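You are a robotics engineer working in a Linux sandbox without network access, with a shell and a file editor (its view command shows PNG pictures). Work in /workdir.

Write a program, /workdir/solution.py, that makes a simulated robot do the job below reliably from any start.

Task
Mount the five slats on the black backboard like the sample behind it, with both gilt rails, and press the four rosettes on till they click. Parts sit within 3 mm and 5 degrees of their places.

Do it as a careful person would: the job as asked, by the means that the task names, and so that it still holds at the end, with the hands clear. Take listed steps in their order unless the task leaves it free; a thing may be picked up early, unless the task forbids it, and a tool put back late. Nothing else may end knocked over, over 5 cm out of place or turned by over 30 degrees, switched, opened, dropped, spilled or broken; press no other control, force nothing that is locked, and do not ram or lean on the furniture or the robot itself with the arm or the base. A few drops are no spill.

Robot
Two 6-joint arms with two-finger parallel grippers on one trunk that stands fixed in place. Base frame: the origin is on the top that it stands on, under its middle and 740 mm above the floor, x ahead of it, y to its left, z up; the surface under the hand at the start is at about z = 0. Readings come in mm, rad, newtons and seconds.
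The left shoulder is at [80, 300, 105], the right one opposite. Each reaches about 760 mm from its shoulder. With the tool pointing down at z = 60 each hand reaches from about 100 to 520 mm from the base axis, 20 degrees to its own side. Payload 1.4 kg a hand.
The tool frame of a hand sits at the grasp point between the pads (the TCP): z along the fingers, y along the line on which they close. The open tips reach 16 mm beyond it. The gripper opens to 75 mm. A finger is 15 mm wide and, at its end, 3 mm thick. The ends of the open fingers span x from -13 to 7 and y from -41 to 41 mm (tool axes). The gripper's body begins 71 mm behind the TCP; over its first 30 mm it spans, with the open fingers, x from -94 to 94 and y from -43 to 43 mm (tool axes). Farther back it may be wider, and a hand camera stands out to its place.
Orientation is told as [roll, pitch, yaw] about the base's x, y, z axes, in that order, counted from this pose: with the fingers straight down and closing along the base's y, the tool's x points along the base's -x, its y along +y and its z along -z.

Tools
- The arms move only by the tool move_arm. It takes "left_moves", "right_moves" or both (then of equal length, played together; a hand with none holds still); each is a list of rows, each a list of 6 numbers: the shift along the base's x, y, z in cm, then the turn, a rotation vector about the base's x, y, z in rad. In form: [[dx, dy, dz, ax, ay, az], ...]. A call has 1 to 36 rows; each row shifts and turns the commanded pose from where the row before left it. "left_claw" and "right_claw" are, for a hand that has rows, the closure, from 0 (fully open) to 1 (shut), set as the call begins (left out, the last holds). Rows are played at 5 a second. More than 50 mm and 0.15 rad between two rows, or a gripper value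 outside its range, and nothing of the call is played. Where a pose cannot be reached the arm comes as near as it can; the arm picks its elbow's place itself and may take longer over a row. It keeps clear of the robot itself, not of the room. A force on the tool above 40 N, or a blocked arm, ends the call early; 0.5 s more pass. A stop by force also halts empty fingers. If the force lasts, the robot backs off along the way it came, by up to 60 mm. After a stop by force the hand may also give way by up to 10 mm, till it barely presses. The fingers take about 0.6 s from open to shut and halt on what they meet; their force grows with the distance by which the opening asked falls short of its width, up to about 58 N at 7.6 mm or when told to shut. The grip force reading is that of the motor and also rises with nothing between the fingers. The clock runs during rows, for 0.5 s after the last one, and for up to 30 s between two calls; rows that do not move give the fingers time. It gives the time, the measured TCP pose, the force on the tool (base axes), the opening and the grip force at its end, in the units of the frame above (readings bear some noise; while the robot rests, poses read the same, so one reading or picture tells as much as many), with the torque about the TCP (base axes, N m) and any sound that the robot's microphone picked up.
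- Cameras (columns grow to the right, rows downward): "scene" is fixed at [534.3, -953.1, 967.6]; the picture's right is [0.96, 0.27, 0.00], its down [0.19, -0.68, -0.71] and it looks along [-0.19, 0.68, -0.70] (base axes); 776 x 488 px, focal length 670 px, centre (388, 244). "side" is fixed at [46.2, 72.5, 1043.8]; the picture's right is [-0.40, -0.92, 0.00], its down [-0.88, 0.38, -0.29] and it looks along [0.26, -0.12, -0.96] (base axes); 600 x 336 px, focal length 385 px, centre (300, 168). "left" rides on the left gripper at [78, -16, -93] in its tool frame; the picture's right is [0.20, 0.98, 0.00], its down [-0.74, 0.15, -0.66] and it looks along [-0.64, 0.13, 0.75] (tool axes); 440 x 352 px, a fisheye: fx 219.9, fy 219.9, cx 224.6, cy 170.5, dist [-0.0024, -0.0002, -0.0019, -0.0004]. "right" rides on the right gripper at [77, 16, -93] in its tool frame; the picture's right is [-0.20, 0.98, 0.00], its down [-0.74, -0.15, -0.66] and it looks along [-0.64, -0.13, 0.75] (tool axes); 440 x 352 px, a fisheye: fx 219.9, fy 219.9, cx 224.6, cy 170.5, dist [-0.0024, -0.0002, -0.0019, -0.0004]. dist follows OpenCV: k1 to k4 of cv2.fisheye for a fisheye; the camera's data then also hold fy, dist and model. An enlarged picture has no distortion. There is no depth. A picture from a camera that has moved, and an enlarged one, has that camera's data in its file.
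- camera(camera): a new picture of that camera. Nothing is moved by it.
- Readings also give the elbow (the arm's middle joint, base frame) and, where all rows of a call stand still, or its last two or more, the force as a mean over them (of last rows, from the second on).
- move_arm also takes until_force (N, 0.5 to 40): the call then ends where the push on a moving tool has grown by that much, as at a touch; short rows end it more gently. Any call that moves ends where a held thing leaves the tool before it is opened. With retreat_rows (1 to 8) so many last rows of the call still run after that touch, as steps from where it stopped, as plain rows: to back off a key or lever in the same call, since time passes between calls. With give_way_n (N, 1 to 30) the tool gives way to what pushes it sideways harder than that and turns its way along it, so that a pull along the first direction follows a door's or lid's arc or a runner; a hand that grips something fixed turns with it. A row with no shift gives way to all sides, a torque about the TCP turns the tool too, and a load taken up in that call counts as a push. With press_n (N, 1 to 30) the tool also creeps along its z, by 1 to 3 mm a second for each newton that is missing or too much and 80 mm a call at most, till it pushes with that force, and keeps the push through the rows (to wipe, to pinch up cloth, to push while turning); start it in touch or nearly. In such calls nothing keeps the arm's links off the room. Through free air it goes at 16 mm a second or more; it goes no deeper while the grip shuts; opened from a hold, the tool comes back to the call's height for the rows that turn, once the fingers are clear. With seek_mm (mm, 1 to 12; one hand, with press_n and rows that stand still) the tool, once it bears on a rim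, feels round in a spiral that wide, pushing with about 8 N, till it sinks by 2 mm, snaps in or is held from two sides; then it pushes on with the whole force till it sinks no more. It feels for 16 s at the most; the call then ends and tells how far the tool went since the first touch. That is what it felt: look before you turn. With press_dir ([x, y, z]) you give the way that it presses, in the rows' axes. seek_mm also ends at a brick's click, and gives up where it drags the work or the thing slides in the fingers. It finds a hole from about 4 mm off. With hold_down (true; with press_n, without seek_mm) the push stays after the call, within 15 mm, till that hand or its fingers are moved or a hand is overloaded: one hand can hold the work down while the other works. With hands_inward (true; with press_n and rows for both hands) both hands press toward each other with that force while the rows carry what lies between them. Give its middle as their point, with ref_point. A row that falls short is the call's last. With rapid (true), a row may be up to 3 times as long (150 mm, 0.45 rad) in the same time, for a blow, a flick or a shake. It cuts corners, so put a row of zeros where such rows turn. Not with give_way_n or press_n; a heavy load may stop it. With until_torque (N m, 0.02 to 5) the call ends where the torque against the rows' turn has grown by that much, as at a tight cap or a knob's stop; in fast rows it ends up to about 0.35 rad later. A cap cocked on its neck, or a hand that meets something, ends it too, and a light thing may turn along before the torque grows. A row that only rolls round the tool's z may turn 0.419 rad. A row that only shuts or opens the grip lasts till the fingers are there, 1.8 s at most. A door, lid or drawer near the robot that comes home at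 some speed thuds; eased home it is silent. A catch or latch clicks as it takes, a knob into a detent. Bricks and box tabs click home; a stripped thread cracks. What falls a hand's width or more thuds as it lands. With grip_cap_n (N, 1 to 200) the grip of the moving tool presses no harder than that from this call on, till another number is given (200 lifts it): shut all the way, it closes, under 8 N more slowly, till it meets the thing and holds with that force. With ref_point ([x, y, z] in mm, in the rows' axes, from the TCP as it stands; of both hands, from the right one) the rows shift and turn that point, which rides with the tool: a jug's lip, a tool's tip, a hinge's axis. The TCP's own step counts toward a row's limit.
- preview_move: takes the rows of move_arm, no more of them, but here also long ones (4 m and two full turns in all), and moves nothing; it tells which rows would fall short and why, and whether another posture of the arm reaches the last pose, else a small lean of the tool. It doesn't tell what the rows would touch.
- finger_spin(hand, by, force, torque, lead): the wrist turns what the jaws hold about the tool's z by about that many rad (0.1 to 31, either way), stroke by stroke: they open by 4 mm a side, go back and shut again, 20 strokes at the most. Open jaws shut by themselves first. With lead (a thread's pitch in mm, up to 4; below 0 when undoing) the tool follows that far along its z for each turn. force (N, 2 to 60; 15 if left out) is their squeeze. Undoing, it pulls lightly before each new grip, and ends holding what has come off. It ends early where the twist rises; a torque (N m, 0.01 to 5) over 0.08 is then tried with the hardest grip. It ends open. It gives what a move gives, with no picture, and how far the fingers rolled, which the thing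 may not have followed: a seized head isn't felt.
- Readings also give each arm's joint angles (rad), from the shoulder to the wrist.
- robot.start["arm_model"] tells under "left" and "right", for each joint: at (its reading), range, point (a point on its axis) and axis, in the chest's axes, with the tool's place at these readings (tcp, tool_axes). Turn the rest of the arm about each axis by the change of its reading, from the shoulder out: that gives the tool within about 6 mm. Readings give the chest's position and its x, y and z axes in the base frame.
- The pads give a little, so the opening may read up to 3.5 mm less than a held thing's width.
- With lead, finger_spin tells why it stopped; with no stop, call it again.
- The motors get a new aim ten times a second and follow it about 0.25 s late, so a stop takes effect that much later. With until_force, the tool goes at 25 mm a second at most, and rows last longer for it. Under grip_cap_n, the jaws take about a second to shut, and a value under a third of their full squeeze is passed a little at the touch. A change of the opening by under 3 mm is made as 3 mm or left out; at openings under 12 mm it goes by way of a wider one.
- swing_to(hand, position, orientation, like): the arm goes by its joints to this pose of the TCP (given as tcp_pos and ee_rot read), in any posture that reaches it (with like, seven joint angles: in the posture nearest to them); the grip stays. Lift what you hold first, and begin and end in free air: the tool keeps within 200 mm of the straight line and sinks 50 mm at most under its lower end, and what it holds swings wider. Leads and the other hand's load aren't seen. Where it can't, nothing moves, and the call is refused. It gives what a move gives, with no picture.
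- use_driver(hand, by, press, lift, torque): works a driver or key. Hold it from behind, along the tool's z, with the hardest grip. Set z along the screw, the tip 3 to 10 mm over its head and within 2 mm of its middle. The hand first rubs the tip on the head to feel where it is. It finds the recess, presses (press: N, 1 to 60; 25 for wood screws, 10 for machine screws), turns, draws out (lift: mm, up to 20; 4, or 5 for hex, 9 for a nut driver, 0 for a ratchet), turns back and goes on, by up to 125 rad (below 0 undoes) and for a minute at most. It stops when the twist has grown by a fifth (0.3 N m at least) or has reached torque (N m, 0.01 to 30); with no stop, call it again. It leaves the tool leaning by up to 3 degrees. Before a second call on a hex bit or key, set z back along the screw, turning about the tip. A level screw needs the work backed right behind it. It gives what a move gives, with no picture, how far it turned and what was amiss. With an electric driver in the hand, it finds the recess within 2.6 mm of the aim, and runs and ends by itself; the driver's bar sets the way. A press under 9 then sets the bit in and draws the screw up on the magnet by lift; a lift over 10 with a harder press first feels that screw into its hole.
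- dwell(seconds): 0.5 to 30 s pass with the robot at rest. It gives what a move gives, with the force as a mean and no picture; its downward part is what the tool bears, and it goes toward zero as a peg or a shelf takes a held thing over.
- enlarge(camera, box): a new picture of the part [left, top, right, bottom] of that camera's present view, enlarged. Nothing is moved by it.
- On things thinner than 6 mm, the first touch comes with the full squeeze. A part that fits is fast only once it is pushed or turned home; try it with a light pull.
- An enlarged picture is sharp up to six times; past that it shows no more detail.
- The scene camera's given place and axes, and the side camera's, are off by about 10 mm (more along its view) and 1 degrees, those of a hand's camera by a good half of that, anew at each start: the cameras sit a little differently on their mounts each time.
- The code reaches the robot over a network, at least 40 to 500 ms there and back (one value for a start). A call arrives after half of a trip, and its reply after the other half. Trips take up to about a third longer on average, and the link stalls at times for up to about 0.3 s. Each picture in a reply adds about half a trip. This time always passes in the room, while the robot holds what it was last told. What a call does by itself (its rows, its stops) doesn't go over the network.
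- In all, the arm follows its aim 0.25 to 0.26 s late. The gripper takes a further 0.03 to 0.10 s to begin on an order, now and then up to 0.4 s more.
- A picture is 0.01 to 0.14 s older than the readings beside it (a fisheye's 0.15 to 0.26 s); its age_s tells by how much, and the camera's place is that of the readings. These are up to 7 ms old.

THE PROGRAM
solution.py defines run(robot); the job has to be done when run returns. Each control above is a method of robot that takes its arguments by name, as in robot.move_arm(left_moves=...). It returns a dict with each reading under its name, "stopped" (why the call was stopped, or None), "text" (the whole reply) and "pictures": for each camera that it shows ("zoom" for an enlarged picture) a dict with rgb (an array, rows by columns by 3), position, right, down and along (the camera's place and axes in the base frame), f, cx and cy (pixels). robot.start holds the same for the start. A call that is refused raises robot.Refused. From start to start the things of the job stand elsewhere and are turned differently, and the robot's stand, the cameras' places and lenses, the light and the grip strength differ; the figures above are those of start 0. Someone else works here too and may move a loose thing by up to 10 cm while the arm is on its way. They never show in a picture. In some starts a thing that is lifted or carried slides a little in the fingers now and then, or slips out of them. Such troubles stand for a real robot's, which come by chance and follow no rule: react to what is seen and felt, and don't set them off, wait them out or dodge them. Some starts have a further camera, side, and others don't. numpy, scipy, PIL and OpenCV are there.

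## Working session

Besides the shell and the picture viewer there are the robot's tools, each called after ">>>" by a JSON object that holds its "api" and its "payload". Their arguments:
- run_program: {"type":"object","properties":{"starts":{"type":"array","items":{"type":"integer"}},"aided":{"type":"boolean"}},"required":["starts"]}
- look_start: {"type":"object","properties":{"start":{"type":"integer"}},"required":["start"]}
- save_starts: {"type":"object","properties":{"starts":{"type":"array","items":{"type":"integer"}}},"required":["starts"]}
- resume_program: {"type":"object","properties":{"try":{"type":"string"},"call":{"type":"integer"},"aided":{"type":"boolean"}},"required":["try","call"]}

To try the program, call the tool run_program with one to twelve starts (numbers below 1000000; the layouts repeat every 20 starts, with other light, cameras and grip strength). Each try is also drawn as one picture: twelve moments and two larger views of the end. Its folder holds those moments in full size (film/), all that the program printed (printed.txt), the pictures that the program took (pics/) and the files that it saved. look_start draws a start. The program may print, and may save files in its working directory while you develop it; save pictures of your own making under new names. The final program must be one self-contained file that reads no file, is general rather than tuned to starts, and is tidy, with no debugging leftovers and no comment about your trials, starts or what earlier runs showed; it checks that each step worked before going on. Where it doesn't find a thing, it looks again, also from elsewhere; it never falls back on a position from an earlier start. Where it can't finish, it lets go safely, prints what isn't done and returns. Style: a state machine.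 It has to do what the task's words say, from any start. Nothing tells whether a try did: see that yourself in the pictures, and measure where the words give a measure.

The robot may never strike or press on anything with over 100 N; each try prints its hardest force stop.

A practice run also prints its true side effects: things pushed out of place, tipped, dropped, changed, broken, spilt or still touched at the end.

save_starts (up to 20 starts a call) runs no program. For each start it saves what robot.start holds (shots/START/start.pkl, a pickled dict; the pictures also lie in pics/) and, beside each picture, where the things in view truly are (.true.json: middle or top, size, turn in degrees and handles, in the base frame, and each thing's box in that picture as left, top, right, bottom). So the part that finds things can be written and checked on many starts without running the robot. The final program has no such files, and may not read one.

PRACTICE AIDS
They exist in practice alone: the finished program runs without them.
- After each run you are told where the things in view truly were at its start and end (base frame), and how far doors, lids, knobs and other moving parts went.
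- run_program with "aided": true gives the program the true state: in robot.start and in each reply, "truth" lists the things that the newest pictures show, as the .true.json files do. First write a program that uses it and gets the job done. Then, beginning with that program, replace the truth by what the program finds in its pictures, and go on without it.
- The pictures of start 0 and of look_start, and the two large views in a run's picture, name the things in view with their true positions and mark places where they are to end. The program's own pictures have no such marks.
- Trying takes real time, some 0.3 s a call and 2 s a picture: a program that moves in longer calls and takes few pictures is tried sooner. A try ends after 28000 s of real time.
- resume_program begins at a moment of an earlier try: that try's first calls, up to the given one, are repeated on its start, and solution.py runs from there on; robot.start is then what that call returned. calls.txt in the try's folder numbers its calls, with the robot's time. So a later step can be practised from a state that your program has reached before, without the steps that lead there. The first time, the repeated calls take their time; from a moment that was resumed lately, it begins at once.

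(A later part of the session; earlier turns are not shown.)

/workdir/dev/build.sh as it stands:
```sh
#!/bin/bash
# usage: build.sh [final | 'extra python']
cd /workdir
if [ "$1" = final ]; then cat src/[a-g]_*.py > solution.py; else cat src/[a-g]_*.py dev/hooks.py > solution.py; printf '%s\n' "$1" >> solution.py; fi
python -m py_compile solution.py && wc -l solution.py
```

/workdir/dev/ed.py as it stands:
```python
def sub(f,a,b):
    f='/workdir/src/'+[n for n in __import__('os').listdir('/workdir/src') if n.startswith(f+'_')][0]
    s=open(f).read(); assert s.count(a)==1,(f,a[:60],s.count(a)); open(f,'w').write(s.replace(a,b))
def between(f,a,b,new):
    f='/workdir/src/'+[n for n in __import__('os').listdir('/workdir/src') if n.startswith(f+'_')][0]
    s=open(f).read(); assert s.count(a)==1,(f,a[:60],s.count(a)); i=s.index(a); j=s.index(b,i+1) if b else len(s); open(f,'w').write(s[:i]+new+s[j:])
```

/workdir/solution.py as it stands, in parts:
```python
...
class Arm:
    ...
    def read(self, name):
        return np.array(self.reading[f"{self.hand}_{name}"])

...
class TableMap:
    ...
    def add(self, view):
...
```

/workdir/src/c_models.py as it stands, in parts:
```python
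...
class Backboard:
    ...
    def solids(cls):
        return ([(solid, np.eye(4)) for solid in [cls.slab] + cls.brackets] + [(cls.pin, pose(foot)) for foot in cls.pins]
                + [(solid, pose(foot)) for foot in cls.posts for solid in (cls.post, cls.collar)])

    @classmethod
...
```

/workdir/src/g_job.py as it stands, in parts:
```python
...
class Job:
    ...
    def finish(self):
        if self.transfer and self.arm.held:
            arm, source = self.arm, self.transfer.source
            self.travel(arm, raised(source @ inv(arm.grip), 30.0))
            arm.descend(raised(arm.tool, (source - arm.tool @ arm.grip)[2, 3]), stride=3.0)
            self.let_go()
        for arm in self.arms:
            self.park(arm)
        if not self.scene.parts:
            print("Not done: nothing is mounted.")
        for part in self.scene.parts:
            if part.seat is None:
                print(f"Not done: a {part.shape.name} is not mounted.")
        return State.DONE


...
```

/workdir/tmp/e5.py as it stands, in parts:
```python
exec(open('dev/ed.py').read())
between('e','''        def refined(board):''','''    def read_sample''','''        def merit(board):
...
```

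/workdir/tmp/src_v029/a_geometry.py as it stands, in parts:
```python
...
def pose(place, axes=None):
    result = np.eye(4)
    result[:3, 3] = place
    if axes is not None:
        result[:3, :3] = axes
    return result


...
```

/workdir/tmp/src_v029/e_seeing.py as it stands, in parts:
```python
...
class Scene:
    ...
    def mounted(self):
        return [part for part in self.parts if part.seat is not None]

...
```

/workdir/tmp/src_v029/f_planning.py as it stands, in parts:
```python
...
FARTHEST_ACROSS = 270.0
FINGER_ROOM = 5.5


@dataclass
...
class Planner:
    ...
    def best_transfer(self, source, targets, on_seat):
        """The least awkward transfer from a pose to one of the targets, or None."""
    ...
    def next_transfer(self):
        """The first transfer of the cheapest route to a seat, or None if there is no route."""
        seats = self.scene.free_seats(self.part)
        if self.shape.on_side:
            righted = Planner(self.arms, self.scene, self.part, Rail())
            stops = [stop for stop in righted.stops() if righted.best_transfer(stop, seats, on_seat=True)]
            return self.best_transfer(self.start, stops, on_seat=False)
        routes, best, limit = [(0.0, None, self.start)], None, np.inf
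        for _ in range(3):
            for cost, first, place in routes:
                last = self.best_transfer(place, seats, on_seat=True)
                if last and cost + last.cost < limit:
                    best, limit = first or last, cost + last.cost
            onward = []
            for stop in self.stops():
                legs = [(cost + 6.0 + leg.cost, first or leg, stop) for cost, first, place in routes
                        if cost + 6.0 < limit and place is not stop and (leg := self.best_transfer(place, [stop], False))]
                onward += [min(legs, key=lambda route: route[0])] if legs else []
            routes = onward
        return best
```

```bash
cd /workdir && dev/build.sh final && awk 'length>120 {print FILENAME": "FNR": "length}' src/*.py; python - <<'E'
import ast,re,collections
s=open('solution.py').read()
t=ast.parse(s)
names=set()
for n in ast.walk(t):
    if isinstance(n,(ast.FunctionDef,ast.ClassDef)): names.add(n.name)
    if isinstance(n,ast.Assign):
        for tg in n.targets:
            for x in ast.walk(tg):
                if isinstance(x,ast.Name): names.add(x.id)
                if isinstance(x,ast.Attribute): names.add(x.attr)
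    if isinstance(n,(ast.Import,ast.ImportFrom)):
        for a in n.names: names.add((a.asname or a.name).split('.')[0])
for nm in sorted(names):
    c=len(re.findall(r'\b'+nm+r'\b',s))
    if c<2: print(nm,c)
E
python -m pyflakes solution.py 2>&1 | head; cat dev/hooks.py | head -80; cat dev/odd.sh
```

```text
1843 solution.py
src/c_models.py: 292: 122
src/f_planning.py: 165: 122
align 1
approach 1
carry 1
choose 1
finish 1
inspect 1
press 1
release 1
survey 1
python3.13: No module named pyflakes


# ---- development hooks (not part of the final program) ----
import sys as _sys, pickle as _pk, os as _os, time as _time, traceback as _tb
np.set_printoptions(precision=2, suppress=True, linewidth=220)
_F = open('trace.txt', 'w'); _os.makedirs('ov', exist_ok=True)
class _Log:
    def __init__(s, robot):
        s.r = robot; s.start = robot.start; s.items = [('start', {}, robot.start)]; s.Refused = robot.Refused; s.t = 0
    def __getattr__(s, n):
        def f(**k):
            r = getattr(s.r, n)(**k); s.items.append((n, k, r)); s.t = r.get('time_s', s.t)
            if n == 'move_arm':
                odd = [l for l in r['text'].split('\n') if not any(l.startswith(p) for p in ('time_s', 'left_', 'right_', 'chest', 'head pan', 'left joints allow', 'right joints allow'))]
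                h = 'left' if 'left_moves' in k else 'right'
                _say('   mv', h[0], len(k[h + '_moves']), {a: b for a, b in k.items() if 'moves' not in a}, r[h + '_tcp_pos'], 'w', r[h + '_width'], 'F', r.get(h + '_mean force'), r['stopped'] or '', ' | '.join(odd))
            return r
        return f
_R = [None]
def _say(*a):
    print(f'[{len(_R[0].items) - 1} {_R[0].t:.0f}s]', *a, file=_F); _F.flush()
def _p(M): return None if M is None else np.r_[M[:3, 3], np.degrees(Rotation.from_matrix(M[:3, :3]).as_euler('xyz'))]
def _draw(p, o):
    sc = 2 if p.fisheye is not None else 1.6
    im = cv2.resize(np.clip(p.rgb * 1.2, 0, 255).astype('u1'), None, fx=sc, fy=sc, interpolation=cv2.INTER_CUBIC)
    for u in p.project(o.points):
        if np.abs(u).max() < 3000: cv2.circle(im, tuple(np.round(((u + .5) * sc - .5) * 8).astype(int)), 7, (0, 255, 255), -1, cv2.LINE_AA, 3)
    return im
_fo = fit_outline; _n = [0]; _sup = []
def fit_outline(pictures, outline_for, *a, **k):
    f = _fo(pictures, outline_for, *a, **k); o = outline_for(f.pose).moved(f.pose); _n[0] += 1
    if len(o.points): cv2.imwrite(f'ov/{len(_R[0].items) - 1:03d}_{_n[0]:03d}.jpg', np.hstack([_draw(p, o)[:704] for p in pictures])[..., ::-1])
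    _sup.append(int(100 * f.support)); _say('      fit', _n[0], round(f.support, 2), f.count); return f
def _wrap(cls, name, after):
    g = getattr(cls, name)
    def f(self, *a, **k):
        pre = getattr(self, 'tool', None) if cls is View else None
        n = len(_sup); r = g(self, *a, **k); self._k = len(_sup) - n; after(self, r, pre, *a); return r
    setattr(cls, name, f)
_wrap(View, 'measure', lambda s, r, pre, part, guess, *a: _say('    measure', part.shape.name + ' ON SIDE' * part.shape.on_side, _p(r), 'd', None if r is None else _p(inv(guess) @ r), 'sup', _sup[len(_sup) - s._k:]))
_wrap(View, 'register', lambda s, r, pre, *a: _say('    register', r, _sup[-1], s.tool[:3, 3] - pre[:3, 3], np.degrees(rotation_vector(s.tool @ inv(pre)))))
_wrap(View, 'find_backboard', lambda s, r, pre, *a: _say('    board', r, s.tool[:3, 3] - pre[:3, 3], np.degrees(rotation_vector(s.tool @ inv(pre)))))
_wrap(View, 'read_sample', lambda s, r, pre: _say('    sample', r, _p(s.scene.sample)))
_wrap(Arm, 'calibrate', lambda s, r, pre, *a: _say('    calib', np.std([twist_between(s.tool_at(q, s.errors) @ s.eye, c) * [1, 1, 1, 57, 57, 57] for q, c in s.sightings], axis=0), 'eye', s.eye[:3, 3] - s.told_eye[:3, 3], 'mount', s.errors[3, :3], 'base', _p(nudged(s.base, s.errors[2]))))
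_wrap(TableMap, 'find', lambda s, r, pre, part: (_say('    find', part.shape.name, _p(r[0]), f'likeness={100*r[1]:.0f}'), cv2.imwrite(f'ov/{len(_R[0].items) - 1:03d}_map.png', s.colours[::-1, ::-1, ::-1].astype('u1'))))
_wrap(Job, 'note_place', lambda s, r, pre, part, f: _say('    note', part.shape.name, 'SEATED' if part.seat is not None else 'loose'))
_wrap(Planner, 'next_transfer', lambda s, r, pre: _say('    plan', s.part.shape.name, 'ON SIDE' * s.part.shape.on_side, r and (r.arm.hand, 'pick', (s.part.pose @ r.grasp.pose)[:3, 3], np.degrees(tool_angles(s.part.pose @ r.grasp.pose)), 'to', _p(r.target), np.degrees(tool_angles(r.target @ r.grasp.pose)), r.seat is not None, round(float(r.cost), 1))))
_hm = hole_misses
def hole_misses(*a):
    r = _hm(*a)
    if _sys._getframe(1).f_code.co_name in ('align', 'lower', 'still_home'): _say('    misses', (apply(a[1], a[0].holes) - apply(a[2], a[0].holes)).ravel())
    return r
for _s in State:
    if _s is not State.DONE:
        def _mk(name, g):
            def f(self):
                t = _time.process_time(); _say(name.upper(), self.part.shape.name if self.part else '')
                keep = [(a, a.robot) for a in self.arms]
                if name in _SAVE:
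                    for a, _ in keep: a.robot = None
                    _pk.dump(_dump(self), open(f'job_{len(_R[0].items) - 1:03d}_{name}.pkl', 'wb'))
                    for a, r in keep: a.robot = r
                r = g(self)
                if _STOP(self, name, r): return State.DONE
                return r
            return f
        setattr(Job, _s.name.lower(), _mk(_s.name.lower(), getattr(Job, _s.name.lower())))
def _dump(job):
    return dict(arms=[{k: v for k, v in vars(a).items() if k in ('base', 'errors', 'eye', 'told_eye', 'sightings', 'gains')} for a in job.arms], sample=job.scene.sample,
                parts=[(p.shape.name, p.seats, p.pose, p.seat) for p in job.scene.parts], start={k: v for k, v in _START[0].items() if k != 'pictures'})
_SAVE = ('choose',); _START = [None]
def _STOP(job, name, nxt): return False
def run(robot):
    R = _R[0] = _Log(robot); _START[0] = robot.start
    try:
        if _RESUME:
            d = _pk.load(open(_RESUME, 'rb')); _START[0] = d['start']
            pics = _pk.load(open(_os.path.dirname(_RESUME) + '/start.pkl', 'rb'))
            R.start = pics; job = Job(R); job.parked = set()
            for a, v in zip(job.arms, d['arms']): vars(a).update(v); a.set_opening(a.opening); a.reading = R.items[-1][2]
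#!/bin/bash
# usage: odd.sh RUNPREFIX : the non-routine transfers of each try
for d in /workdir/runs/$1_start*; do r=$(basename $d | sed 's/_start/_/'); echo "== $r $(cat $d/printed.txt 2>/dev/null | head -3 | tr '\n' ' ') snaps $(/workdir/dev/sum.sh $r | grep -c '<snap> Re!')"
/workdir/dev/sum.sh $r | tail -n +2 | grep -vE ': Ap G C Al[.r]{1,6} Lo(\.|<snap>)? Rer?!?$|INSPECT[.?]*$|FINISH end' | sed -E 's/( f[0-9]+){5,}/ f../g' | cut -c1-${W:-230}; done
```

```bash
cd /workdir && python - <<'E'
exec(open('dev/ed.py').read())
sub('c', '''        return ([(solid, np.eye(4)) for solid in [cls.slab] + cls.brackets] + [(cls.pin, pose(foot)) for foot in cls.pins]
                + [(solid''', '''        return ([(solid, np.eye(4)) for solid in [cls.slab] + cls.brackets]
                + [(cls.pin, pose(foot)) for foot in cls.pins]
                + [(solid''')
sub('f', '''                legs = [(cost + 6.0 + leg.cost, first or leg, stop) for cost, first, place in routes
                        if cost + 6.0 < limit and place is not stop and (leg := self.best_transfer(place, [stop], False))]
''', '''                legs = [(cost + STOP_COST + leg.cost, first or leg, stop) for cost, first, place in routes
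                        if cost + STOP_COST < limit and place is not stop
                        and (leg := self.best_transfer(place, [stop], on_seat=False))]
''')
sub('f', '''FINGER_ROOM = 5.5
''', '''FINGER_ROOM = 5.5
STOP_COST = 6.0
''')
sub('g', 'print(f"Not done: a {part.shape.name} is not mounted.")', 'print(f"Not done: one {part.shape.name} is not mounted.")')
E
awk 'length>120 {print FILENAME": "FNR": "length}' src/*.py; dev/build.sh ""
```

```text
1940 solution.py
```

>>> {"api": "run_program", "payload": {"starts": [1210,1231,1252,1273,1294,1315,1336,1357,1378,1399]}}

```text
start 1210: the program ran to its end; ended at 1170 s after 474 calls; force stops 0; side effects: none; picture: runs/030_start1210/film.png
truly, at the start (base frame, mm): small red slat middle [310.0, -219.0, 6.0], turned -97.0 degrees; small blue slat middle [322.0, 302.0, 6.0], turned -93.0 degrees; small purple slat middle [257.0, -139.0, 6.0], turned -87.0 degrees; small green slat middle [297.0, 463.0, 6.0], turned -96.0 degrees; small orange slat middle [277.0, 368.0, 6.0], turned -93.0 degrees; gilt rail middle [501.0, 322.0, 6.0], turned -94.0 degrees; gilt rail middle [492.0, -121.0, 6.0], turned -90.0 degrees; red rosette middle [453.0, 425.0, 9.0], turned 99.0 degrees; red rosette middle [559.0, 340.0, 9.0], turned 107.0 degrees; red rosette middle [632.0, -111.0, 9.0], turned 68.0 degrees; red rosette middle [552.0, -164.0, 9.0], turned -14.0 degrees; medium butterfly key middle [369.0, -327.0, 11.0], turned -86.0 degrees; brass thumb nut middle [464.0, -328.0, 8.0], turned 90.0 degrees; brass thumb nut middle [464.0, -391.0, 8.0], turned 90.0 degrees; pale batten middle [314.0, -393.0, 9.0], turned -89.0 degrees; large butterfly key middle [264.0, -327.0, 11.0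], turned -95.0 degrees
truly, at the end (base frame, mm): small red slat middle [318.0, 195.0, 26.0], turned -90.0 degrees; small blue slat middle [324.0, 141.0, 26.0], turned -90.0 degrees; small purple slat middle [328.0, 88.0, 26.0], turned -90.0 degrees; small green slat middle [324.0, 33.0, 26.0], turned -90.0 degrees; small orange slat middle [318.0, -20.0, 26.0], turned -90.0 degrees; gilt rail middle [345.0, 87.0, 38.0], turned -90.0 degrees; gilt rail middle [250.0, 87.0, 38.0], turned -90.0 degrees; red rosette middle [345.0, 236.0, 53.0], turned 101.0 degrees; red rosette middle [250.0, -60.0, 53.0], turned 47.0 degrees; red rosette middle [250.0, 236.0, 53.0], turned 165.0 degrees; red rosette middle [345.0, -60.0, 53.0], turned -15.0 degrees; large butterfly key middle [264.0, -327.0, 11.0], turned -95.0 degrees; medium butterfly key middle [369.0, -327.0, 11.0], turned -86.0 degrees; pale batten middle [314.0, -393.0, 9.0], turned -89.0 degrees; brass thumb nut middle [464.0, -328.0, 8.0], turned 90.0 degrees; brass thumb nut middle [464.0, -391.0, 8.0], turned 90.0 degrees

start 1231: the program ran to its end; ended at 1122 s after 454 calls; force stops 0; side effects: none; picture: runs/030_start1231/film.png
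truly, at the start (base frame, mm): small red slat middle [375.0, -314.0, 6.0], turned -77.0 degrees; small blue slat middle [349.0, 224.0, 6.0], turned -94.0 degrees; small purple slat middle [368.0, -231.0, 6.0], turned -92.0 degrees; small green slat middle [309.0, 369.0, 6.0], turned 102.0 degrees; small orange slat middle [312.0, 288.0, 6.0], turned -92.0 degrees; gilt rail middle [481.0, 165.0, 6.0], turned -87.0 degrees; gilt rail middle [512.0, -233.0, 6.0], turned -89.0 degrees; red rosette middle [532.0, 190.0, 9.0], turned 122.0 degrees; red rosette middle [559.0, 311.0, 9.0], turned 87.0 degrees; red rosette middle [594.0, -256.0, 9.0], turned 92.0 degrees; red rosette middle [659.0, -255.0, 9.0], turned 63.0 degrees; medium butterfly key middle [369.0, -427.0, 11.0], turned -86.0 degrees; brass thumb nut middle [464.0, -428.0, 8.0], turned 90.0 degrees; large butterfly key middle [264.0, -427.0, 11.0], turned -95.0 degrees; brass thumb nut middle [464.0, -491.0, 8.0], turned 90.0 degrees; pale batten middle [314.0, -493.0, 9.0], turned -89.0 degrees
truly, at the end (base frame, mm): small red slat middle [316.0, 96.0, 26.0], turned -90.0 degrees; small blue slat middle [323.0, 41.0, 26.0], turned -90.0 degrees; small purple slat middle [327.0, -13.0, 26.0], turned -90.0 degrees; small green slat middle [323.0, -66.0, 26.0], turned -90.0 degrees; small orange slat middle [317.0, -121.0, 26.0], turned -90.0 degrees; gilt rail middle [249.0, -13.0, 38.0], turned -90.0 degrees; gilt rail middle [343.0, -12.0, 38.0], turned -90.0 degrees; red rosette middle [248.0, 135.0, 53.0], turned 135.0 degrees; red rosette middle [343.0, 136.0, 53.0], turned 87.0 degrees; red rosette middle [249.0, -161.0, 53.0], turned 16.0 degrees; red rosette middle [344.0, -160.0, 53.0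], turned -43.0 degrees; large butterfly key middle [264.0, -427.0, 11.0], turned -95.0 degrees; medium butterfly key middle [369.0, -427.0, 11.0], turned -86.0 degrees; pale batten middle [314.0, -493.0, 9.0], turned -89.0 degrees; brass thumb nut middle [464.0, -428.0, 8.0], turned 90.0 degrees; brass thumb nut middle [464.0, -491.0, 8.0], turned 90.0 degrees

start 1252: the program ran to its end; ended at 1079 s after 392 calls; force stops 0; side effects: none; picture: runs/030_start1252/film.png
truly, at the start (base frame, mm): small red slat middle [236.0, -227.0, 6.0], turned -80.0 degrees; small blue slat middle [267.0, 304.0, 6.0], turned -85.0 degrees; small purple slat middle [284.0, -138.0, 6.0], turned -95.0 degrees; small green slat middle [308.0, 465.0, 6.0], turned -82.0 degrees; small orange slat middle [378.0, 383.0, 6.0], turned -83.0 degrees; gilt rail middle [497.0, 266.0, 6.0], turned -90.0 degrees; gilt rail middle [491.0, -69.0, 6.0], turned -83.0 degrees; red rosette middle [564.0, 290.0, 9.0], turned 65.0 degrees; red rosette middle [449.0, 293.0, 9.0], turned 86.0 degrees; red rosette middle [588.0, -158.0, 9.0], turned 73.0 degrees; red rosette middle [562.0, -212.0, 9.0], turned 90.0 degrees; medium butterfly key middle [369.0, -327.0, 11.0], turned -86.0 degrees; brass thumb nut middle [464.0, -328.0, 8.0], turned 90.0 degrees; brass thumb nut middle [464.0, -391.0, 8.0], turned 90.0 degrees; pale batten middle [314.0, -393.0, 9.0], turned -89.0 degrees; large butterfly key middle [264.0, -327.0, 11.0], turned -95.0 degrees
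truly, at the end (base frame, mm): small red slat middle [317.0, 197.0, 26.0], turned -90.0 degrees; small blue slat middle [323.0, 143.0, 26.0], turned -90.0 degrees; small purple slat middle [327.0, 88.0, 26.0], turned -90.0 degrees; small green slat middle [323.0, 35.0, 26.0], turned -90.0 degrees; small orange slat middle [317.0, -19.0, 26.0], turned -90.0 degrees; gilt rail middle [249.0, 89.0, 38.0], turned -90.0 degrees; gilt rail middle [344.0, 88.0, 38.0], turned -90.0 degrees; red rosette middle [249.0, 236.0, 53.0], turned 64.0 degrees; red rosette middle [344.0, 236.0, 53.0], turned -4.0 degrees; red rosette middle [250.0, -60.0, 53.0], turned 59.0 degrees; red rosette middle [345.0, -60.0, 53.0], turned 90.0 degrees; large butterfly key middle [264.0, -327.0, 11.0], turned -95.0 degrees; medium butterfly key middle [369.0, -327.0, 11.0], turned -86.0 degrees; pale batten middle [314.0, -393.0, 9.0], turned -89.0 degrees; brass thumb nut middle [464.0, -328.0, 8.0], turned 90.0 degrees; brass thumb nut middle [464.0, -391.0, 8.0], turned 90.0 degrees

start 1273: the program ran to its end; ended at 1129 s after 424 calls; force stops 0; side effects: none; picture: runs/030_start1273/film.png
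truly, at the start (base frame, mm): small red slat middle [212.0, -209.0, 6.0], turned -89.0 degrees; small blue slat middle [344.0, 298.0, 6.0], turned -89.0 degrees; small purple slat middle [324.0, -137.0, 6.0], turned -92.0 degrees; small green slat middle [321.0, 449.0, 6.0], turned -91.0 degrees; small orange slat middle [242.0, 377.0, 6.0], turned -87.0 degrees; gilt rail middle [513.0, 290.0, 6.0], turned -90.0 degrees; gilt rail middle [498.0, -134.0, 6.0], turned -93.0 degrees; red rosette middle [631.0, 294.0, 9.0], turned 83.0 degrees; red rosette middle [447.0, 383.0, 9.0], turned 88.0 degrees; red rosette middle [591.0, -140.0, 9.0], turned 66.0 degrees; red rosette middle [565.0, -219.0, 9.0], turned 91.0 degrees; medium butterfly key middle [369.0, -327.0, 11.0], turned -86.0 degrees; brass thumb nut middle [464.0, -328.0, 8.0], turned 90.0 degrees; brass thumb nut middle [464.0, -391.0, 8.0], turned 90.0 degrees; pale batten middle [314.0, -393.0, 9.0], turned -89.0 degrees; large butterfly key middle [264.0, -327.0, 11.0], turned -95.0 degrees
truly, at the end (base frame, mm): small red slat middle [317.0, 196.0, 26.0], turned -90.0 degrees; small blue slat middle [323.0, 142.0, 26.0], turned -90.0 degrees; small purple slat middle [327.0, 88.0, 26.0], turned -90.0 degrees; small green slat middle [323.0, 34.0, 26.0], turned -90.0 degrees; small orange slat middle [317.0, -20.0, 26.0], turned -90.0 degrees; gilt rail middle [344.0, 88.0, 38.0], turned -90.0 degrees; gilt rail middle [249.0, 88.0, 38.0], turned -90.0 degrees; red rosette middle [249.0, 236.0, 53.0], turned 78.0 degrees; red rosette middle [344.0, 236.0, 53.0], turned 88.0 degrees; red rosette middle [249.0, -60.0, 53.0], turned 68.0 degrees; red rosette middle [344.0, -60.0, 53.0], turned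 92.0 degrees; large butterfly key middle [264.0, -327.0, 11.0], turned -95.0 degrees; medium butterfly key middle [369.0, -327.0, 11.0], turned -86.0 degrees; pale batten middle [314.0, -393.0, 9.0], turned -89.0 degrees; brass thumb nut middle [464.0, -328.0, 8.0], turned 90.0 degrees; brass thumb nut middle [464.0, -391.0, 8.0], turned 90.0 degrees

start 1294: the program ran to its end; ended at 1158 s after 423 calls; force stops 0; side effects: none; picture: runs/030_start1294/film.png
truly, at the start (base frame, mm): small red slat middle [305.0, -318.0, 6.0], turned -90.0 degrees; small blue slat middle [322.0, 202.0, 6.0], turned -87.0 degrees; small purple slat middle [324.0, -230.0, 6.0], turned -86.0 degrees; small green slat middle [261.0, 370.0, 6.0], turned -83.0 degrees; small orange slat middle [362.0, 297.0, 6.0], turned -92.0 degrees; gilt rail middle [498.0, 223.0, 6.0], turned -93.0 degrees; gilt rail middle [480.0, -189.0, 6.0], turned -90.0 degrees; red rosette middle [600.0, 237.0, 9.0], turned -144.0 degrees; red rosette middle [640.0, 186.0, 9.0], turned 102.0 degrees; red rosette middle [586.0, -228.0, 9.0], turned -129.0 degrees; red rosette middle [542.0, -280.0, 9.0], turned 60.0 degrees; medium butterfly key middle [369.0, -427.0, 11.0], turned -86.0 degrees; brass thumb nut middle [464.0, -428.0, 8.0], turned 90.0 degrees; large butterfly key middle [264.0, -427.0, 11.0], turned -95.0 degrees; brass thumb nut middle [464.0, -491.0, 8.0], turned 90.0 degrees; pale batten middle [314.0, -493.0, 9.0], turned -89.0 degrees
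truly, at the end (base frame, mm): small red slat middle [317.0, 97.0, 26.0], turned -90.0 degrees; small blue slat middle [323.0, 42.0, 26.0], turned -90.0 degrees; small purple slat middle [327.0, -12.0, 26.0], turned -90.0 degrees; small green slat middle [323.0, -66.0, 26.0], turned -90.0 degrees; small orange slat middle [317.0, -120.0, 26.0], turned -90.0 degrees; gilt rail middle [344.0, -12.0, 38.0], turned -90.0 degrees; gilt rail middle [249.0, -12.0, 38.0], turned -90.0 degrees; red rosette middle [344.0, 136.0, 53.0], turned -132.0 degrees; red rosette middle [344.0, -160.0, 53.0], turned 43.0 degrees; red rosette middle [249.0, -160.0, 53.0], turned 81.0 degrees; red rosette middle [249.0, 136.0, 53.0], turned 119.0 degrees; large butterfly key middle [264.0, -427.0, 11.0], turned -95.0 degrees; medium butterfly key middle [369.0, -427.0, 11.0], turned -86.0 degrees; pale batten middle [314.0, -493.0, 9.0], turned -89.0 degrees; brass thumb nut middle [464.0, -428.0, 8.0], turned 90.0 degrees; brass thumb nut middle [464.0, -491.0, 8.0], turned 90.0 degrees

start 1315: the program ran to its end; ended at 1103 s after 431 calls; force stops 0; side effects: none; picture: runs/030_start1315/film.png
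truly, at the start (base frame, mm): small red slat middle [246.0, -234.0, 6.0], turned -83.0 degrees; small blue slat middle [294.0, 303.0, 6.0], turned -96.0 degrees; small purple slat middle [325.0, -143.0, 6.0], turned 98.0 degrees; small green slat middle [320.0, 459.0, 6.0], turned 91.0 degrees; small orange slat middle [264.0, 387.0, 6.0], turned -100.0 degrees; gilt rail middle [479.0, 249.0, 6.0], turned -92.0 degrees; gilt rail middle [506.0, -97.0, 6.0], turned -89.0 degrees; red rosette middle [568.0, 314.0, 9.0], turned 103.0 degrees; red rosette middle [582.0, 390.0, 9.0], turned 76.0 degrees; red rosette middle [566.0, -105.0, 9.0], turned 73.0 degrees; medium butterfly key middle [369.0, -327.0, 11.0], turned -86.0 degrees; brass thumb nut middle [464.0, -328.0, 8.0], turned 90.0 degrees; brass thumb nut middle [464.0, -391.0, 8.0], turned 90.0 degrees; pale batten middle [314.0, -393.0, 9.0], turned -89.0 degrees; large butterfly key middle [264.0, -327.0, 11.0], turned -95.0 degrees; thick white washer middle [474.0, -453.0, 4.0], turned 90.0 degrees
truly, at the end (base frame, mm): small red slat middle [317.0, 197.0, 26.0], turned -90.0 degrees; small blue slat middle [323.0, 142.0, 26.0], turned -90.0 degrees; small purple slat middle [327.0, 88.0, 26.0], turned -90.0 degrees; small green slat middle [322.0, 34.0, 26.0], turned -90.0 degrees; small orange slat middle [317.0, -20.0, 26.0], turned -90.0 degrees; gilt rail middle [250.0, 88.0, 38.0], turned -90.0 degrees; gilt rail middle [344.0, 88.0, 38.0], turned -90.0 degrees; red rosette middle [249.0, -60.0, 53.0], turned 44.0 degrees; red rosette middle [344.0, 236.0, 53.0], turned 60.0 degrees; red rosette middle [249.0, 236.0, 53.0], turned 74.0 degrees; red rosette middle [344.0, -60.0, 53.0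], turned 116.0 degrees; large butterfly key middle [264.0, -327.0, 11.0], turned -95.0 degrees; medium butterfly key middle [369.0, -327.0, 11.0], turned -86.0 degrees; pale batten middle [314.0, -393.0, 9.0], turned -89.0 degrees; brass thumb nut middle [464.0, -328.0, 8.0], turned 90.0 degrees; brass thumb nut middle [464.0, -391.0, 8.0], turned 90.0 degrees

start 1336: the program ran to its end; ended at 1127 s after 437 calls; force stops 0; side effects: none; picture: runs/030_start1336/film.png
truly, at the start (base frame, mm): small red slat middle [251.0, -301.0, 6.0], turned -78.0 degrees; small blue slat middle [279.0, 259.0, 6.0], turned -93.0 degrees; small purple slat middle [274.0, -184.0, 6.0], turned -86.0 degrees; small green slat middle [243.0, 411.0, 6.0], turned -89.0 degrees; small orange slat middle [210.0, 337.0, 6.0], turned -91.0 degrees; gilt rail middle [442.0, 214.0, 6.0], turned -89.0 degrees; gilt rail middle [433.0, -171.0, 6.0], turned -96.0 degrees; red rosette middle [523.0, 252.0, 9.0], turned 119.0 degrees; red rosette middle [627.0, 261.0, 9.0], turned 119.0 degrees; red rosette middle [532.0, -208.0, 9.0], turned 78.0 degrees; red rosette middle [494.0, -303.0, 9.0], turned 86.0 degrees; brass thumb nut middle [414.0, -378.0, 8.0], turned 90.0 degrees; medium butterfly key middle [319.0, -377.0, 11.0], turned -86.0 degrees; brass thumb nut middle [414.0, -441.0, 8.0], turned 90.0 degrees; pale batten middle [264.0, -443.0, 9.0], turned -89.0 degrees; large butterfly key middle [214.0, -377.0, 11.0], turned -95.0 degrees
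truly, at the end (base frame, mm): small red slat middle [268.0, 146.0, 26.0], turned -90.0 degrees; small blue slat middle [273.0, 93.0, 26.0], turned -90.0 degrees; small purple slat middle [277.0, 39.0, 26.0], turned -90.0 degrees; small green slat middle [273.0, -16.0, 26.0], turned -90.0 degrees; small orange slat middle [267.0, -70.0, 26.0], turned -90.0 degrees; gilt rail middle [295.0, 38.0, 38.0], turned -90.0 degrees; gilt rail middle [199.0, 38.0, 38.0], turned -90.0 degrees; red rosette middle [199.0, -110.0, 53.0], turned 43.0 degrees; red rosette middle [294.0, 186.0, 53.0], turned 119.0 degrees; red rosette middle [199.0, 186.0, 53.0], turned 150.0 degrees; red rosette middle [294.0, -110.0, 53.0], turned 45.0 degrees; large butterfly key middle [214.0, -377.0, 11.0], turned -95.0 degrees; medium butterfly key middle [319.0, -377.0, 11.0], turned -86.0 degrees; pale batten middle [264.0, -443.0, 9.0], turned -89.0 degrees; brass thumb nut middle [414.0, -378.0, 8.0], turned 90.0 degrees; brass thumb nut middle [414.0, -441.0, 8.0], turned 90.0 degrees

start 1357: the program ran to its end; ended at 1204 s after 428 calls; force stops 0; side effects: none; picture: runs/030_start1357/film.png
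truly, at the start (base frame, mm): small red slat middle [231.0, -394.0, 6.0], turned -70.0 degrees; small blue slat middle [196.0, 143.0, 6.0], turned -88.0 degrees; small purple slat middle [308.0, -286.0, 6.0], turned -85.0 degrees; small green slat middle [232.0, 307.0, 6.0], turned -86.0 degrees; small orange slat middle [284.0, 206.0, 6.0], turned -92.0 degrees; gilt rail middle [429.0, 104.0, 6.0], turned -88.0 degrees; gilt rail middle [449.0, -257.0, 6.0], turned -86.0 degrees; red rosette middle [477.0, 79.0, 9.0], turned -27.0 degrees; red rosette middle [484.0, 199.0, 9.0], turned 80.0 degrees; red rosette middle [532.0, -265.0, 9.0], turned -66.0 degrees; red rosette middle [588.0, -286.0, 9.0], turned 97.0 degrees; brass thumb nut middle [414.0, -478.0, 8.0], turned 90.0 degrees; medium butterfly key middle [319.0, -477.0, 11.0], turned -86.0 degrees; brass thumb nut middle [414.0, -541.0, 8.0], turned 90.0 degrees; large butterfly key middle [214.0, -477.0, 11.0], turned -95.0 degrees; black backboard middle [279.0, -62.0, 29.0], turned -90.0 degrees
truly, at the end (base frame, mm): small red slat middle [266.0, 46.0, 26.0], turned -90.0 degrees; small blue slat middle [272.0, -8.0, 26.0], turned -90.0 degrees; small purple slat middle [276.0, -62.0, 26.0], turned -90.0 degrees; small green slat middle [272.0, -116.0, 26.0], turned -90.0 degrees; small orange slat middle [267.0, -170.0, 26.0], turned -90.0 degrees; gilt rail middle [199.0, -62.0, 38.0], turned -90.0 degrees; gilt rail middle [294.0, -62.0, 38.0], turned -90.0 degrees; red rosette middle [199.0, -210.0, 53.0], turned -26.0 degrees; red rosette middle [294.0, 86.0, 53.0], turned 78.0 degrees; red rosette middle [294.0, -210.0, 53.0], turned -65.0 degrees; red rosette middle [199.0, 86.0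, 53.0], turned 173.0 degrees; large butterfly key middle [214.0, -477.0, 11.0], turned -95.0 degrees; medium butterfly key middle [319.0, -477.0, 11.0], turned -86.0 degrees; pale batten middle [264.0, -543.0, 9.0], turned -89.0 degrees; brass thumb nut middle [414.0, -478.0, 8.0], turned 90.0 degrees; brass thumb nut middle [414.0, -541.0, 8.0], turned 90.0 degrees

start 1378: the program ran to its end; ended at 2662 s after 825 calls; force stops 0; side effects: none; picture: runs/030_start1378/film.png
truly, at the start (base frame, mm): small red slat middle [298.0, -224.0, 6.0], turned -78.0 degrees; small blue slat middle [270.0, 303.0, 6.0], turned -97.0 degrees; small purple slat middle [292.0, -137.0, 6.0], turned -96.0 degrees; small green slat middle [294.0, 472.0, 6.0], turned -92.0 degrees; small orange slat middle [252.0, 391.0, 6.0], turned -101.0 degrees; gilt rail middle [492.0, 246.0, 6.0], turned -88.0 degrees; gilt rail middle [491.0, -120.0, 6.0], turned -95.0 degrees; red rosette middle [610.0, 300.0, 9.0], turned 108.0 degrees; red rosette middle [589.0, 368.0, 9.0], turned 119.0 degrees; red rosette middle [436.0, -134.0, 9.0], turned 92.0 degrees; red rosette middle [570.0, -191.0, 9.0], turned 51.0 degrees; medium butterfly key middle [369.0, -327.0, 11.0], turned -86.0 degrees; brass thumb nut middle [464.0, -328.0, 8.0], turned 90.0 degrees; brass thumb nut middle [464.0, -391.0, 8.0], turned 90.0 degrees; pale batten middle [314.0, -393.0, 9.0], turned -89.0 degrees; large butterfly key middle [264.0, -327.0, 11.0], turned -95.0 degrees
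truly, at the end (base frame, mm): small red slat middle [317.0, 196.0, 26.0], turned -90.0 degrees; small blue slat middle [281.0, 311.0, 6.0], turned 91.0 degrees; small purple slat middle [326.0, 88.0, 26.0], turned -90.0 degrees; small green slat middle [322.0, 34.0, 26.0], turned -90.0 degrees; small orange slat middle [316.0, -20.0, 26.0], turned -90.0 degrees; gilt rail middle [492.0, 246.0, 6.0], turned -88.0 degrees; gilt rail middle [491.0, -120.0, 6.0], turned -95.0 degrees; red rosette middle [610.0, 300.0, 9.0], turned 108.0 degrees; red rosette middle [589.0, 368.0, 9.0], turned 119.0 degrees; red rosette middle [436.0, -134.0, 9.0], turned 92.0 degrees; red rosette middle [570.0, -191.0, 9.0], turned 51.0 degrees; large butterfly key middle [264.0, -327.0, 11.0], turned -95.0 degrees; medium butterfly key middle [369.0, -327.0, 11.0], turned -86.0 degrees; pale batten middle [314.0, -393.0, 9.0], turned -89.0 degrees; brass thumb nut middle [464.0, -328.0, 8.0], turned 90.0 degrees; brass thumb nut middle [464.0, -391.0, 8.0], turned 90.0 degrees
Not done: one blue slat is not mounted.
Not done: one gilt rail is not mounted.
Not done: one gilt rail is not mounted.
Not done: one rosette is not mounted.
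Not done: one rosette is not mounted.
Not done: one rosette is not mounted.
Not done: one rosette is not mounted.

start 1399: the program ran to its end; ended at 1217 s after 428 calls; force stops 0; side effects: none; picture: runs/030_start1399/film.png
truly, at the start (base frame, mm): small red slat middle [376.0, -346.0, 6.0], turned -90.0 degrees; small blue slat middle [310.0, 211.0, 6.0], turned -80.0 degrees; small purple slat middle [254.0, -239.0, 6.0], turned -98.0 degrees; small green slat middle [289.0, 357.0, 6.0], turned -84.0 degrees; small orange slat middle [310.0, 290.0, 6.0], turned -90.0 degrees; gilt rail middle [483.0, 187.0, 6.0], turned -87.0 degrees; gilt rail middle [502.0, -177.0, 6.0], turned -89.0 degrees; red rosette middle [593.0, 201.0, 9.0], turned 104.0 degrees; red rosette middle [434.0, 291.0, 9.0], turned 99.0 degrees; red rosette middle [444.0, -234.0, 9.0], turned 116.0 degrees; red rosette middle [555.0, -304.0, 9.0], turned 129.0 degrees; medium butterfly key middle [369.0, -427.0, 11.0], turned -86.0 degrees; brass thumb nut middle [464.0, -428.0, 8.0], turned 90.0 degrees; large butterfly key middle [264.0, -427.0, 11.0], turned -95.0 degrees; brass thumb nut middle [464.0, -491.0, 8.0], turned 90.0 degrees; pale batten middle [314.0, -493.0, 9.0], turned -89.0 degrees
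truly, at the end (base frame, mm): small red slat middle [316.0, 97.0, 26.0], turned -90.0 degrees; small blue slat middle [322.0, 42.0, 26.0], turned -90.0 degrees; small purple slat middle [327.0, -11.0, 26.0], turned -90.0 degrees; small green slat middle [322.0, -66.0, 26.0], turned -89.0 degrees; small orange slat middle [317.0, -120.0, 26.0], turned -90.0 degrees; gilt rail middle [248.0, -12.0, 38.0], turned -90.0 degrees; gilt rail middle [344.0, -12.0, 38.0], turned -90.0 degrees; red rosette middle [343.0, 136.0, 53.0], turned -75.0 degrees; red rosette middle [248.0, 136.0, 53.0], turned 83.0 degrees; red rosette middle [249.0, -160.0, 53.0], turned 115.0 degrees; red rosette middle [344.0, -160.0, 53.0], turned -138.0 degrees; large butterfly key middle [264.0, -427.0, 11.0], turned -95.0 degrees; medium butterfly key middle [369.0, -427.0, 11.0], turned -86.0 degrees; pale batten middle [314.0, -493.0, 9.0], turned -89.0 degrees; brass thumb nut middle [464.0, -428.0, 8.0], turned 90.0 degrees; brass thumb nut middle [464.0, -491.0, 8.0], turned 90.0 degrees
```

```bash
cd /workdir && dev/odd.sh 030; dev/sum.sh 030_1378 | cut -c1-260
```

```text
== 030_1210  snaps 4
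156 purple R(-60,-228 y0 l10)->(0,0 y0) c5.1: Ap? SEARCH f..
386 rosette L(195,12 y-75 l20)->(-48,148 y0) c2.0: Ap G C Al... Lo. C Al.... Lo. C Al.... Lo. C Al.... Lo<snap> Re!
== 030_1231  snaps 4
76 orange L(-2,300 y0 l20)->(0,-108 y0) c5.1: Ap
276 rosette L(237,209 y90 l-20)->(-48,148 y45) c3.3: Ap G C Al.. Lo. Pr{ w 22.7 F None stopped in row 35 (left hand): the force on the tool changed by as much as } Re
== 030_1252  snaps 4
264 rosette R(259,-304 y0 l20)->(48,-148 y0) c2.1: Ap G C Al... Lo. C Al... Lo<snap> Re!
347 rosette R(284,-249 y15 l20)->(-48,-148 y0) c7.9: Ap G C Al... Lo. C Al.. Lo<snap> Re!
== 030_1273  snaps 4
201 gilt L(219,280 y-90 l-0)->(48,0 y-90) c0.6: Ap G C{ w 0.0 F None stopped in row 6 (left hand): the held thing left the tool; the commanded po} SEARCH f57 f64
222 gilt L(212,280 y-90 l-0)->(48,0 y-90) c0.1: Ap?? SEARCH f33 f65
359 rosette L(325,214 y-60 l44)->(110,235 y-0)~ c8.8: Ap G C Al?.?r.?r. Lo Re
384 rosette L(114,235 y60 l0)->(-48,148 y0) c0.0: Ap G C Al.. Lo. C Al... Lo<snap> Re!
== 030_1294  snaps 4
74 orange L(52,312 y0 l20)->(0,-108 y0) c2.3: Ap
78 orange L(-1,303 y-2 l20)->(0,-108 y0) c2.3: Ap G C{ stopped in row 7 (left hand): the held thing left the tool; the commanded pose is now the} SEARCH f75
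358 rosette L(339,215 y-75 l44)->(195,0 y-105)~ c8.2: Ap
== 030_1315  snaps 4
373 rosette R(266,-206 y90 l44)->(195,0 y105)~ c7.2: Ap
== 030_1336  snaps 4
287 rosette L(274,213 y75 l-0)->(48,148 y-0) c3.6: Ap G?
324 rosette R(278,-248 y0 l20)->(-48,148 y75) c2.8: Ap G C Al..... Lo. C Alr...... Lo<snap> Re!
381 rosette L(348,227 y0 l30)->(170,260 y0)~ c3.0: Ap? SEARCH f78
== 030_1357  snaps 4
61 red R(-29,-340 y18 l20)->(0,108 y0) c2.3: Ap G C{ w 39.1 F None right hand out of reach, approached as far as the arm can: row 7 (row 7: th}{ w 39.1 F None right hand out of reach, approached as far as the arm can: row 2 (row 2
159 green L(16,375 y6 l20)->(0,-54 y0) c12.0: Ap G C{ w 39.2 F None left hand out of reach, approached as far as the arm can: row 2 (row 2: the} Al..... Lo. Re!
== 030_1378 Not done: one blue slat is not mounted. Not done: one gilt rail is not mounted. Not done: one gilt rail is not mounted.  snaps 0
110 blue L(-43,221 y-6 l-0)->(0,54 y0) c3.7: Ap G C{ w 0.0 F None stopped in row 5 (left hand): the held thing left the tool; the commanded po} SEARCH f..
154 SEARCH f..
199 SEARCH f..
244 SEARCH f..
289 SEARCH f..
374 SEARCH f..
418 SEARCH f..
463 SEARCH f..
508 SEARCH f..
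553 SEARCH f..
598 SEARCH f..
643 SEARCH f..
688 SEARCH f..
733 SEARCH f..
778 SEARCH f..
== 030_1399  snaps 4
210 gilt R(208,-221 y93 l20)->(48,0 y90) c2.8: Ap
261 rosette R(253,-291 y0 l20)->(-48,148 y60) c2.0: Ap? SEARCH f100
321 rosette R(146,-223 y0 l-0)->(-48,-148 y0) c0.1: Ap G C Al.... Lo. C Al...... Lo<snap> Re!
 SURVEY [red, blue, purple, green, orange] [242.03 0.82 0. 0. 0. -0.3 ] f85 f91 f84 f77 f84 f96 f82 f100 f100 f98 f93
59 red R(-12,-316 y12 l10)->(0,-81 y0)~ c1.1: Ap G C Al.. Lo Re
73 red L(7,-81 y-0 l20)->(0,108 y0) c2.2: Ap G C Al... Lo. Re!
93 orange L(-59,307 y-12 l20)->(0,-108 y0) c2.2: Ap G C Al.. Lo. Re!
110 blue L(-43,221 y-6 l-0)->(0,54 y0) c3.7: Ap G C{ w 0.0 F None stopped in row 5 (left hand): the held thing left the tool; the commanded po} SEARCH f25 f25 f25 f25 f25 f25 f25 f25 f25 f25 f25 f25 f25 f25 f25
154 SEARCH f25 f25 f25 f25 f25 f25 f25 f25 f25 f25 f25 f25 f25 f25 f25
199 SEARCH f25 f25 f25 f25 f25 f25 f25 f25 f25 f25 f25 f25 f25 f25 f25
244 SEARCH f25 f25 f25 f25 f25 f25 f25 f25 f25 f25 f25 f25 f25 f25 f25
289 SEARCH f25 f25 f25 f25 f25 f25 f25 f25 f25 f25 f25 f25 f25 f25 f25
334 green L(-19,389 y-6 l-0)->(0,-54 y0) c3.1: Ap G C Al.. Lo. Re!
352 purple L(-32,-226 y-6 l20)->(0,0 y0) c6.2: Ap G C Al.... Lo. Re!
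374 SEARCH f25 f25 f25 f25 f25 f25 f25 f25 f25 f25 f25 f25 f25 f25 f25
418 SEARCH f25 f25 f25 f25 f25 f25 f25 f25 f25 f25 f25 f25 f25 f25 f25
463 SEARCH f25 f25 f25 f25 f25 f25 f25 f25 f25 f25 f25 f25 f25 f25 f25
508 SEARCH f25 f25 f25 f25 f25 f25 f25 f25 f25 f25 f25 f25 f25 f25 f25
553 SEARCH f25 f25 f25 f25 f25 f25 f25 f25 f25 f25 f25 f25 f25 f25 f25
598 SEARCH f25 f25 f25 f25 f25 f25 f25 f25 f25 f25 f25 f25 f25 f25 f25
643 SEARCH f25 f25 f25 f25 f25 f25 f25 f25 f25 f25 f25 f25 f25 f25 f25
688 SEARCH f25 f25 f25 f25 f25 f25 f25 f25 f25 f25 f25 f25 f25 f25 f25
733 SEARCH f25 f25 f25 f25 f25 f25 f25 f25 f25 f25 f25 f25 f25 f25 f25
778 SEARCH f25 f25 f25 f25 f25 f25 f25 f25 f25 f25 f25 f25 f25 f25 f25
823 FINISH end 2662s
```

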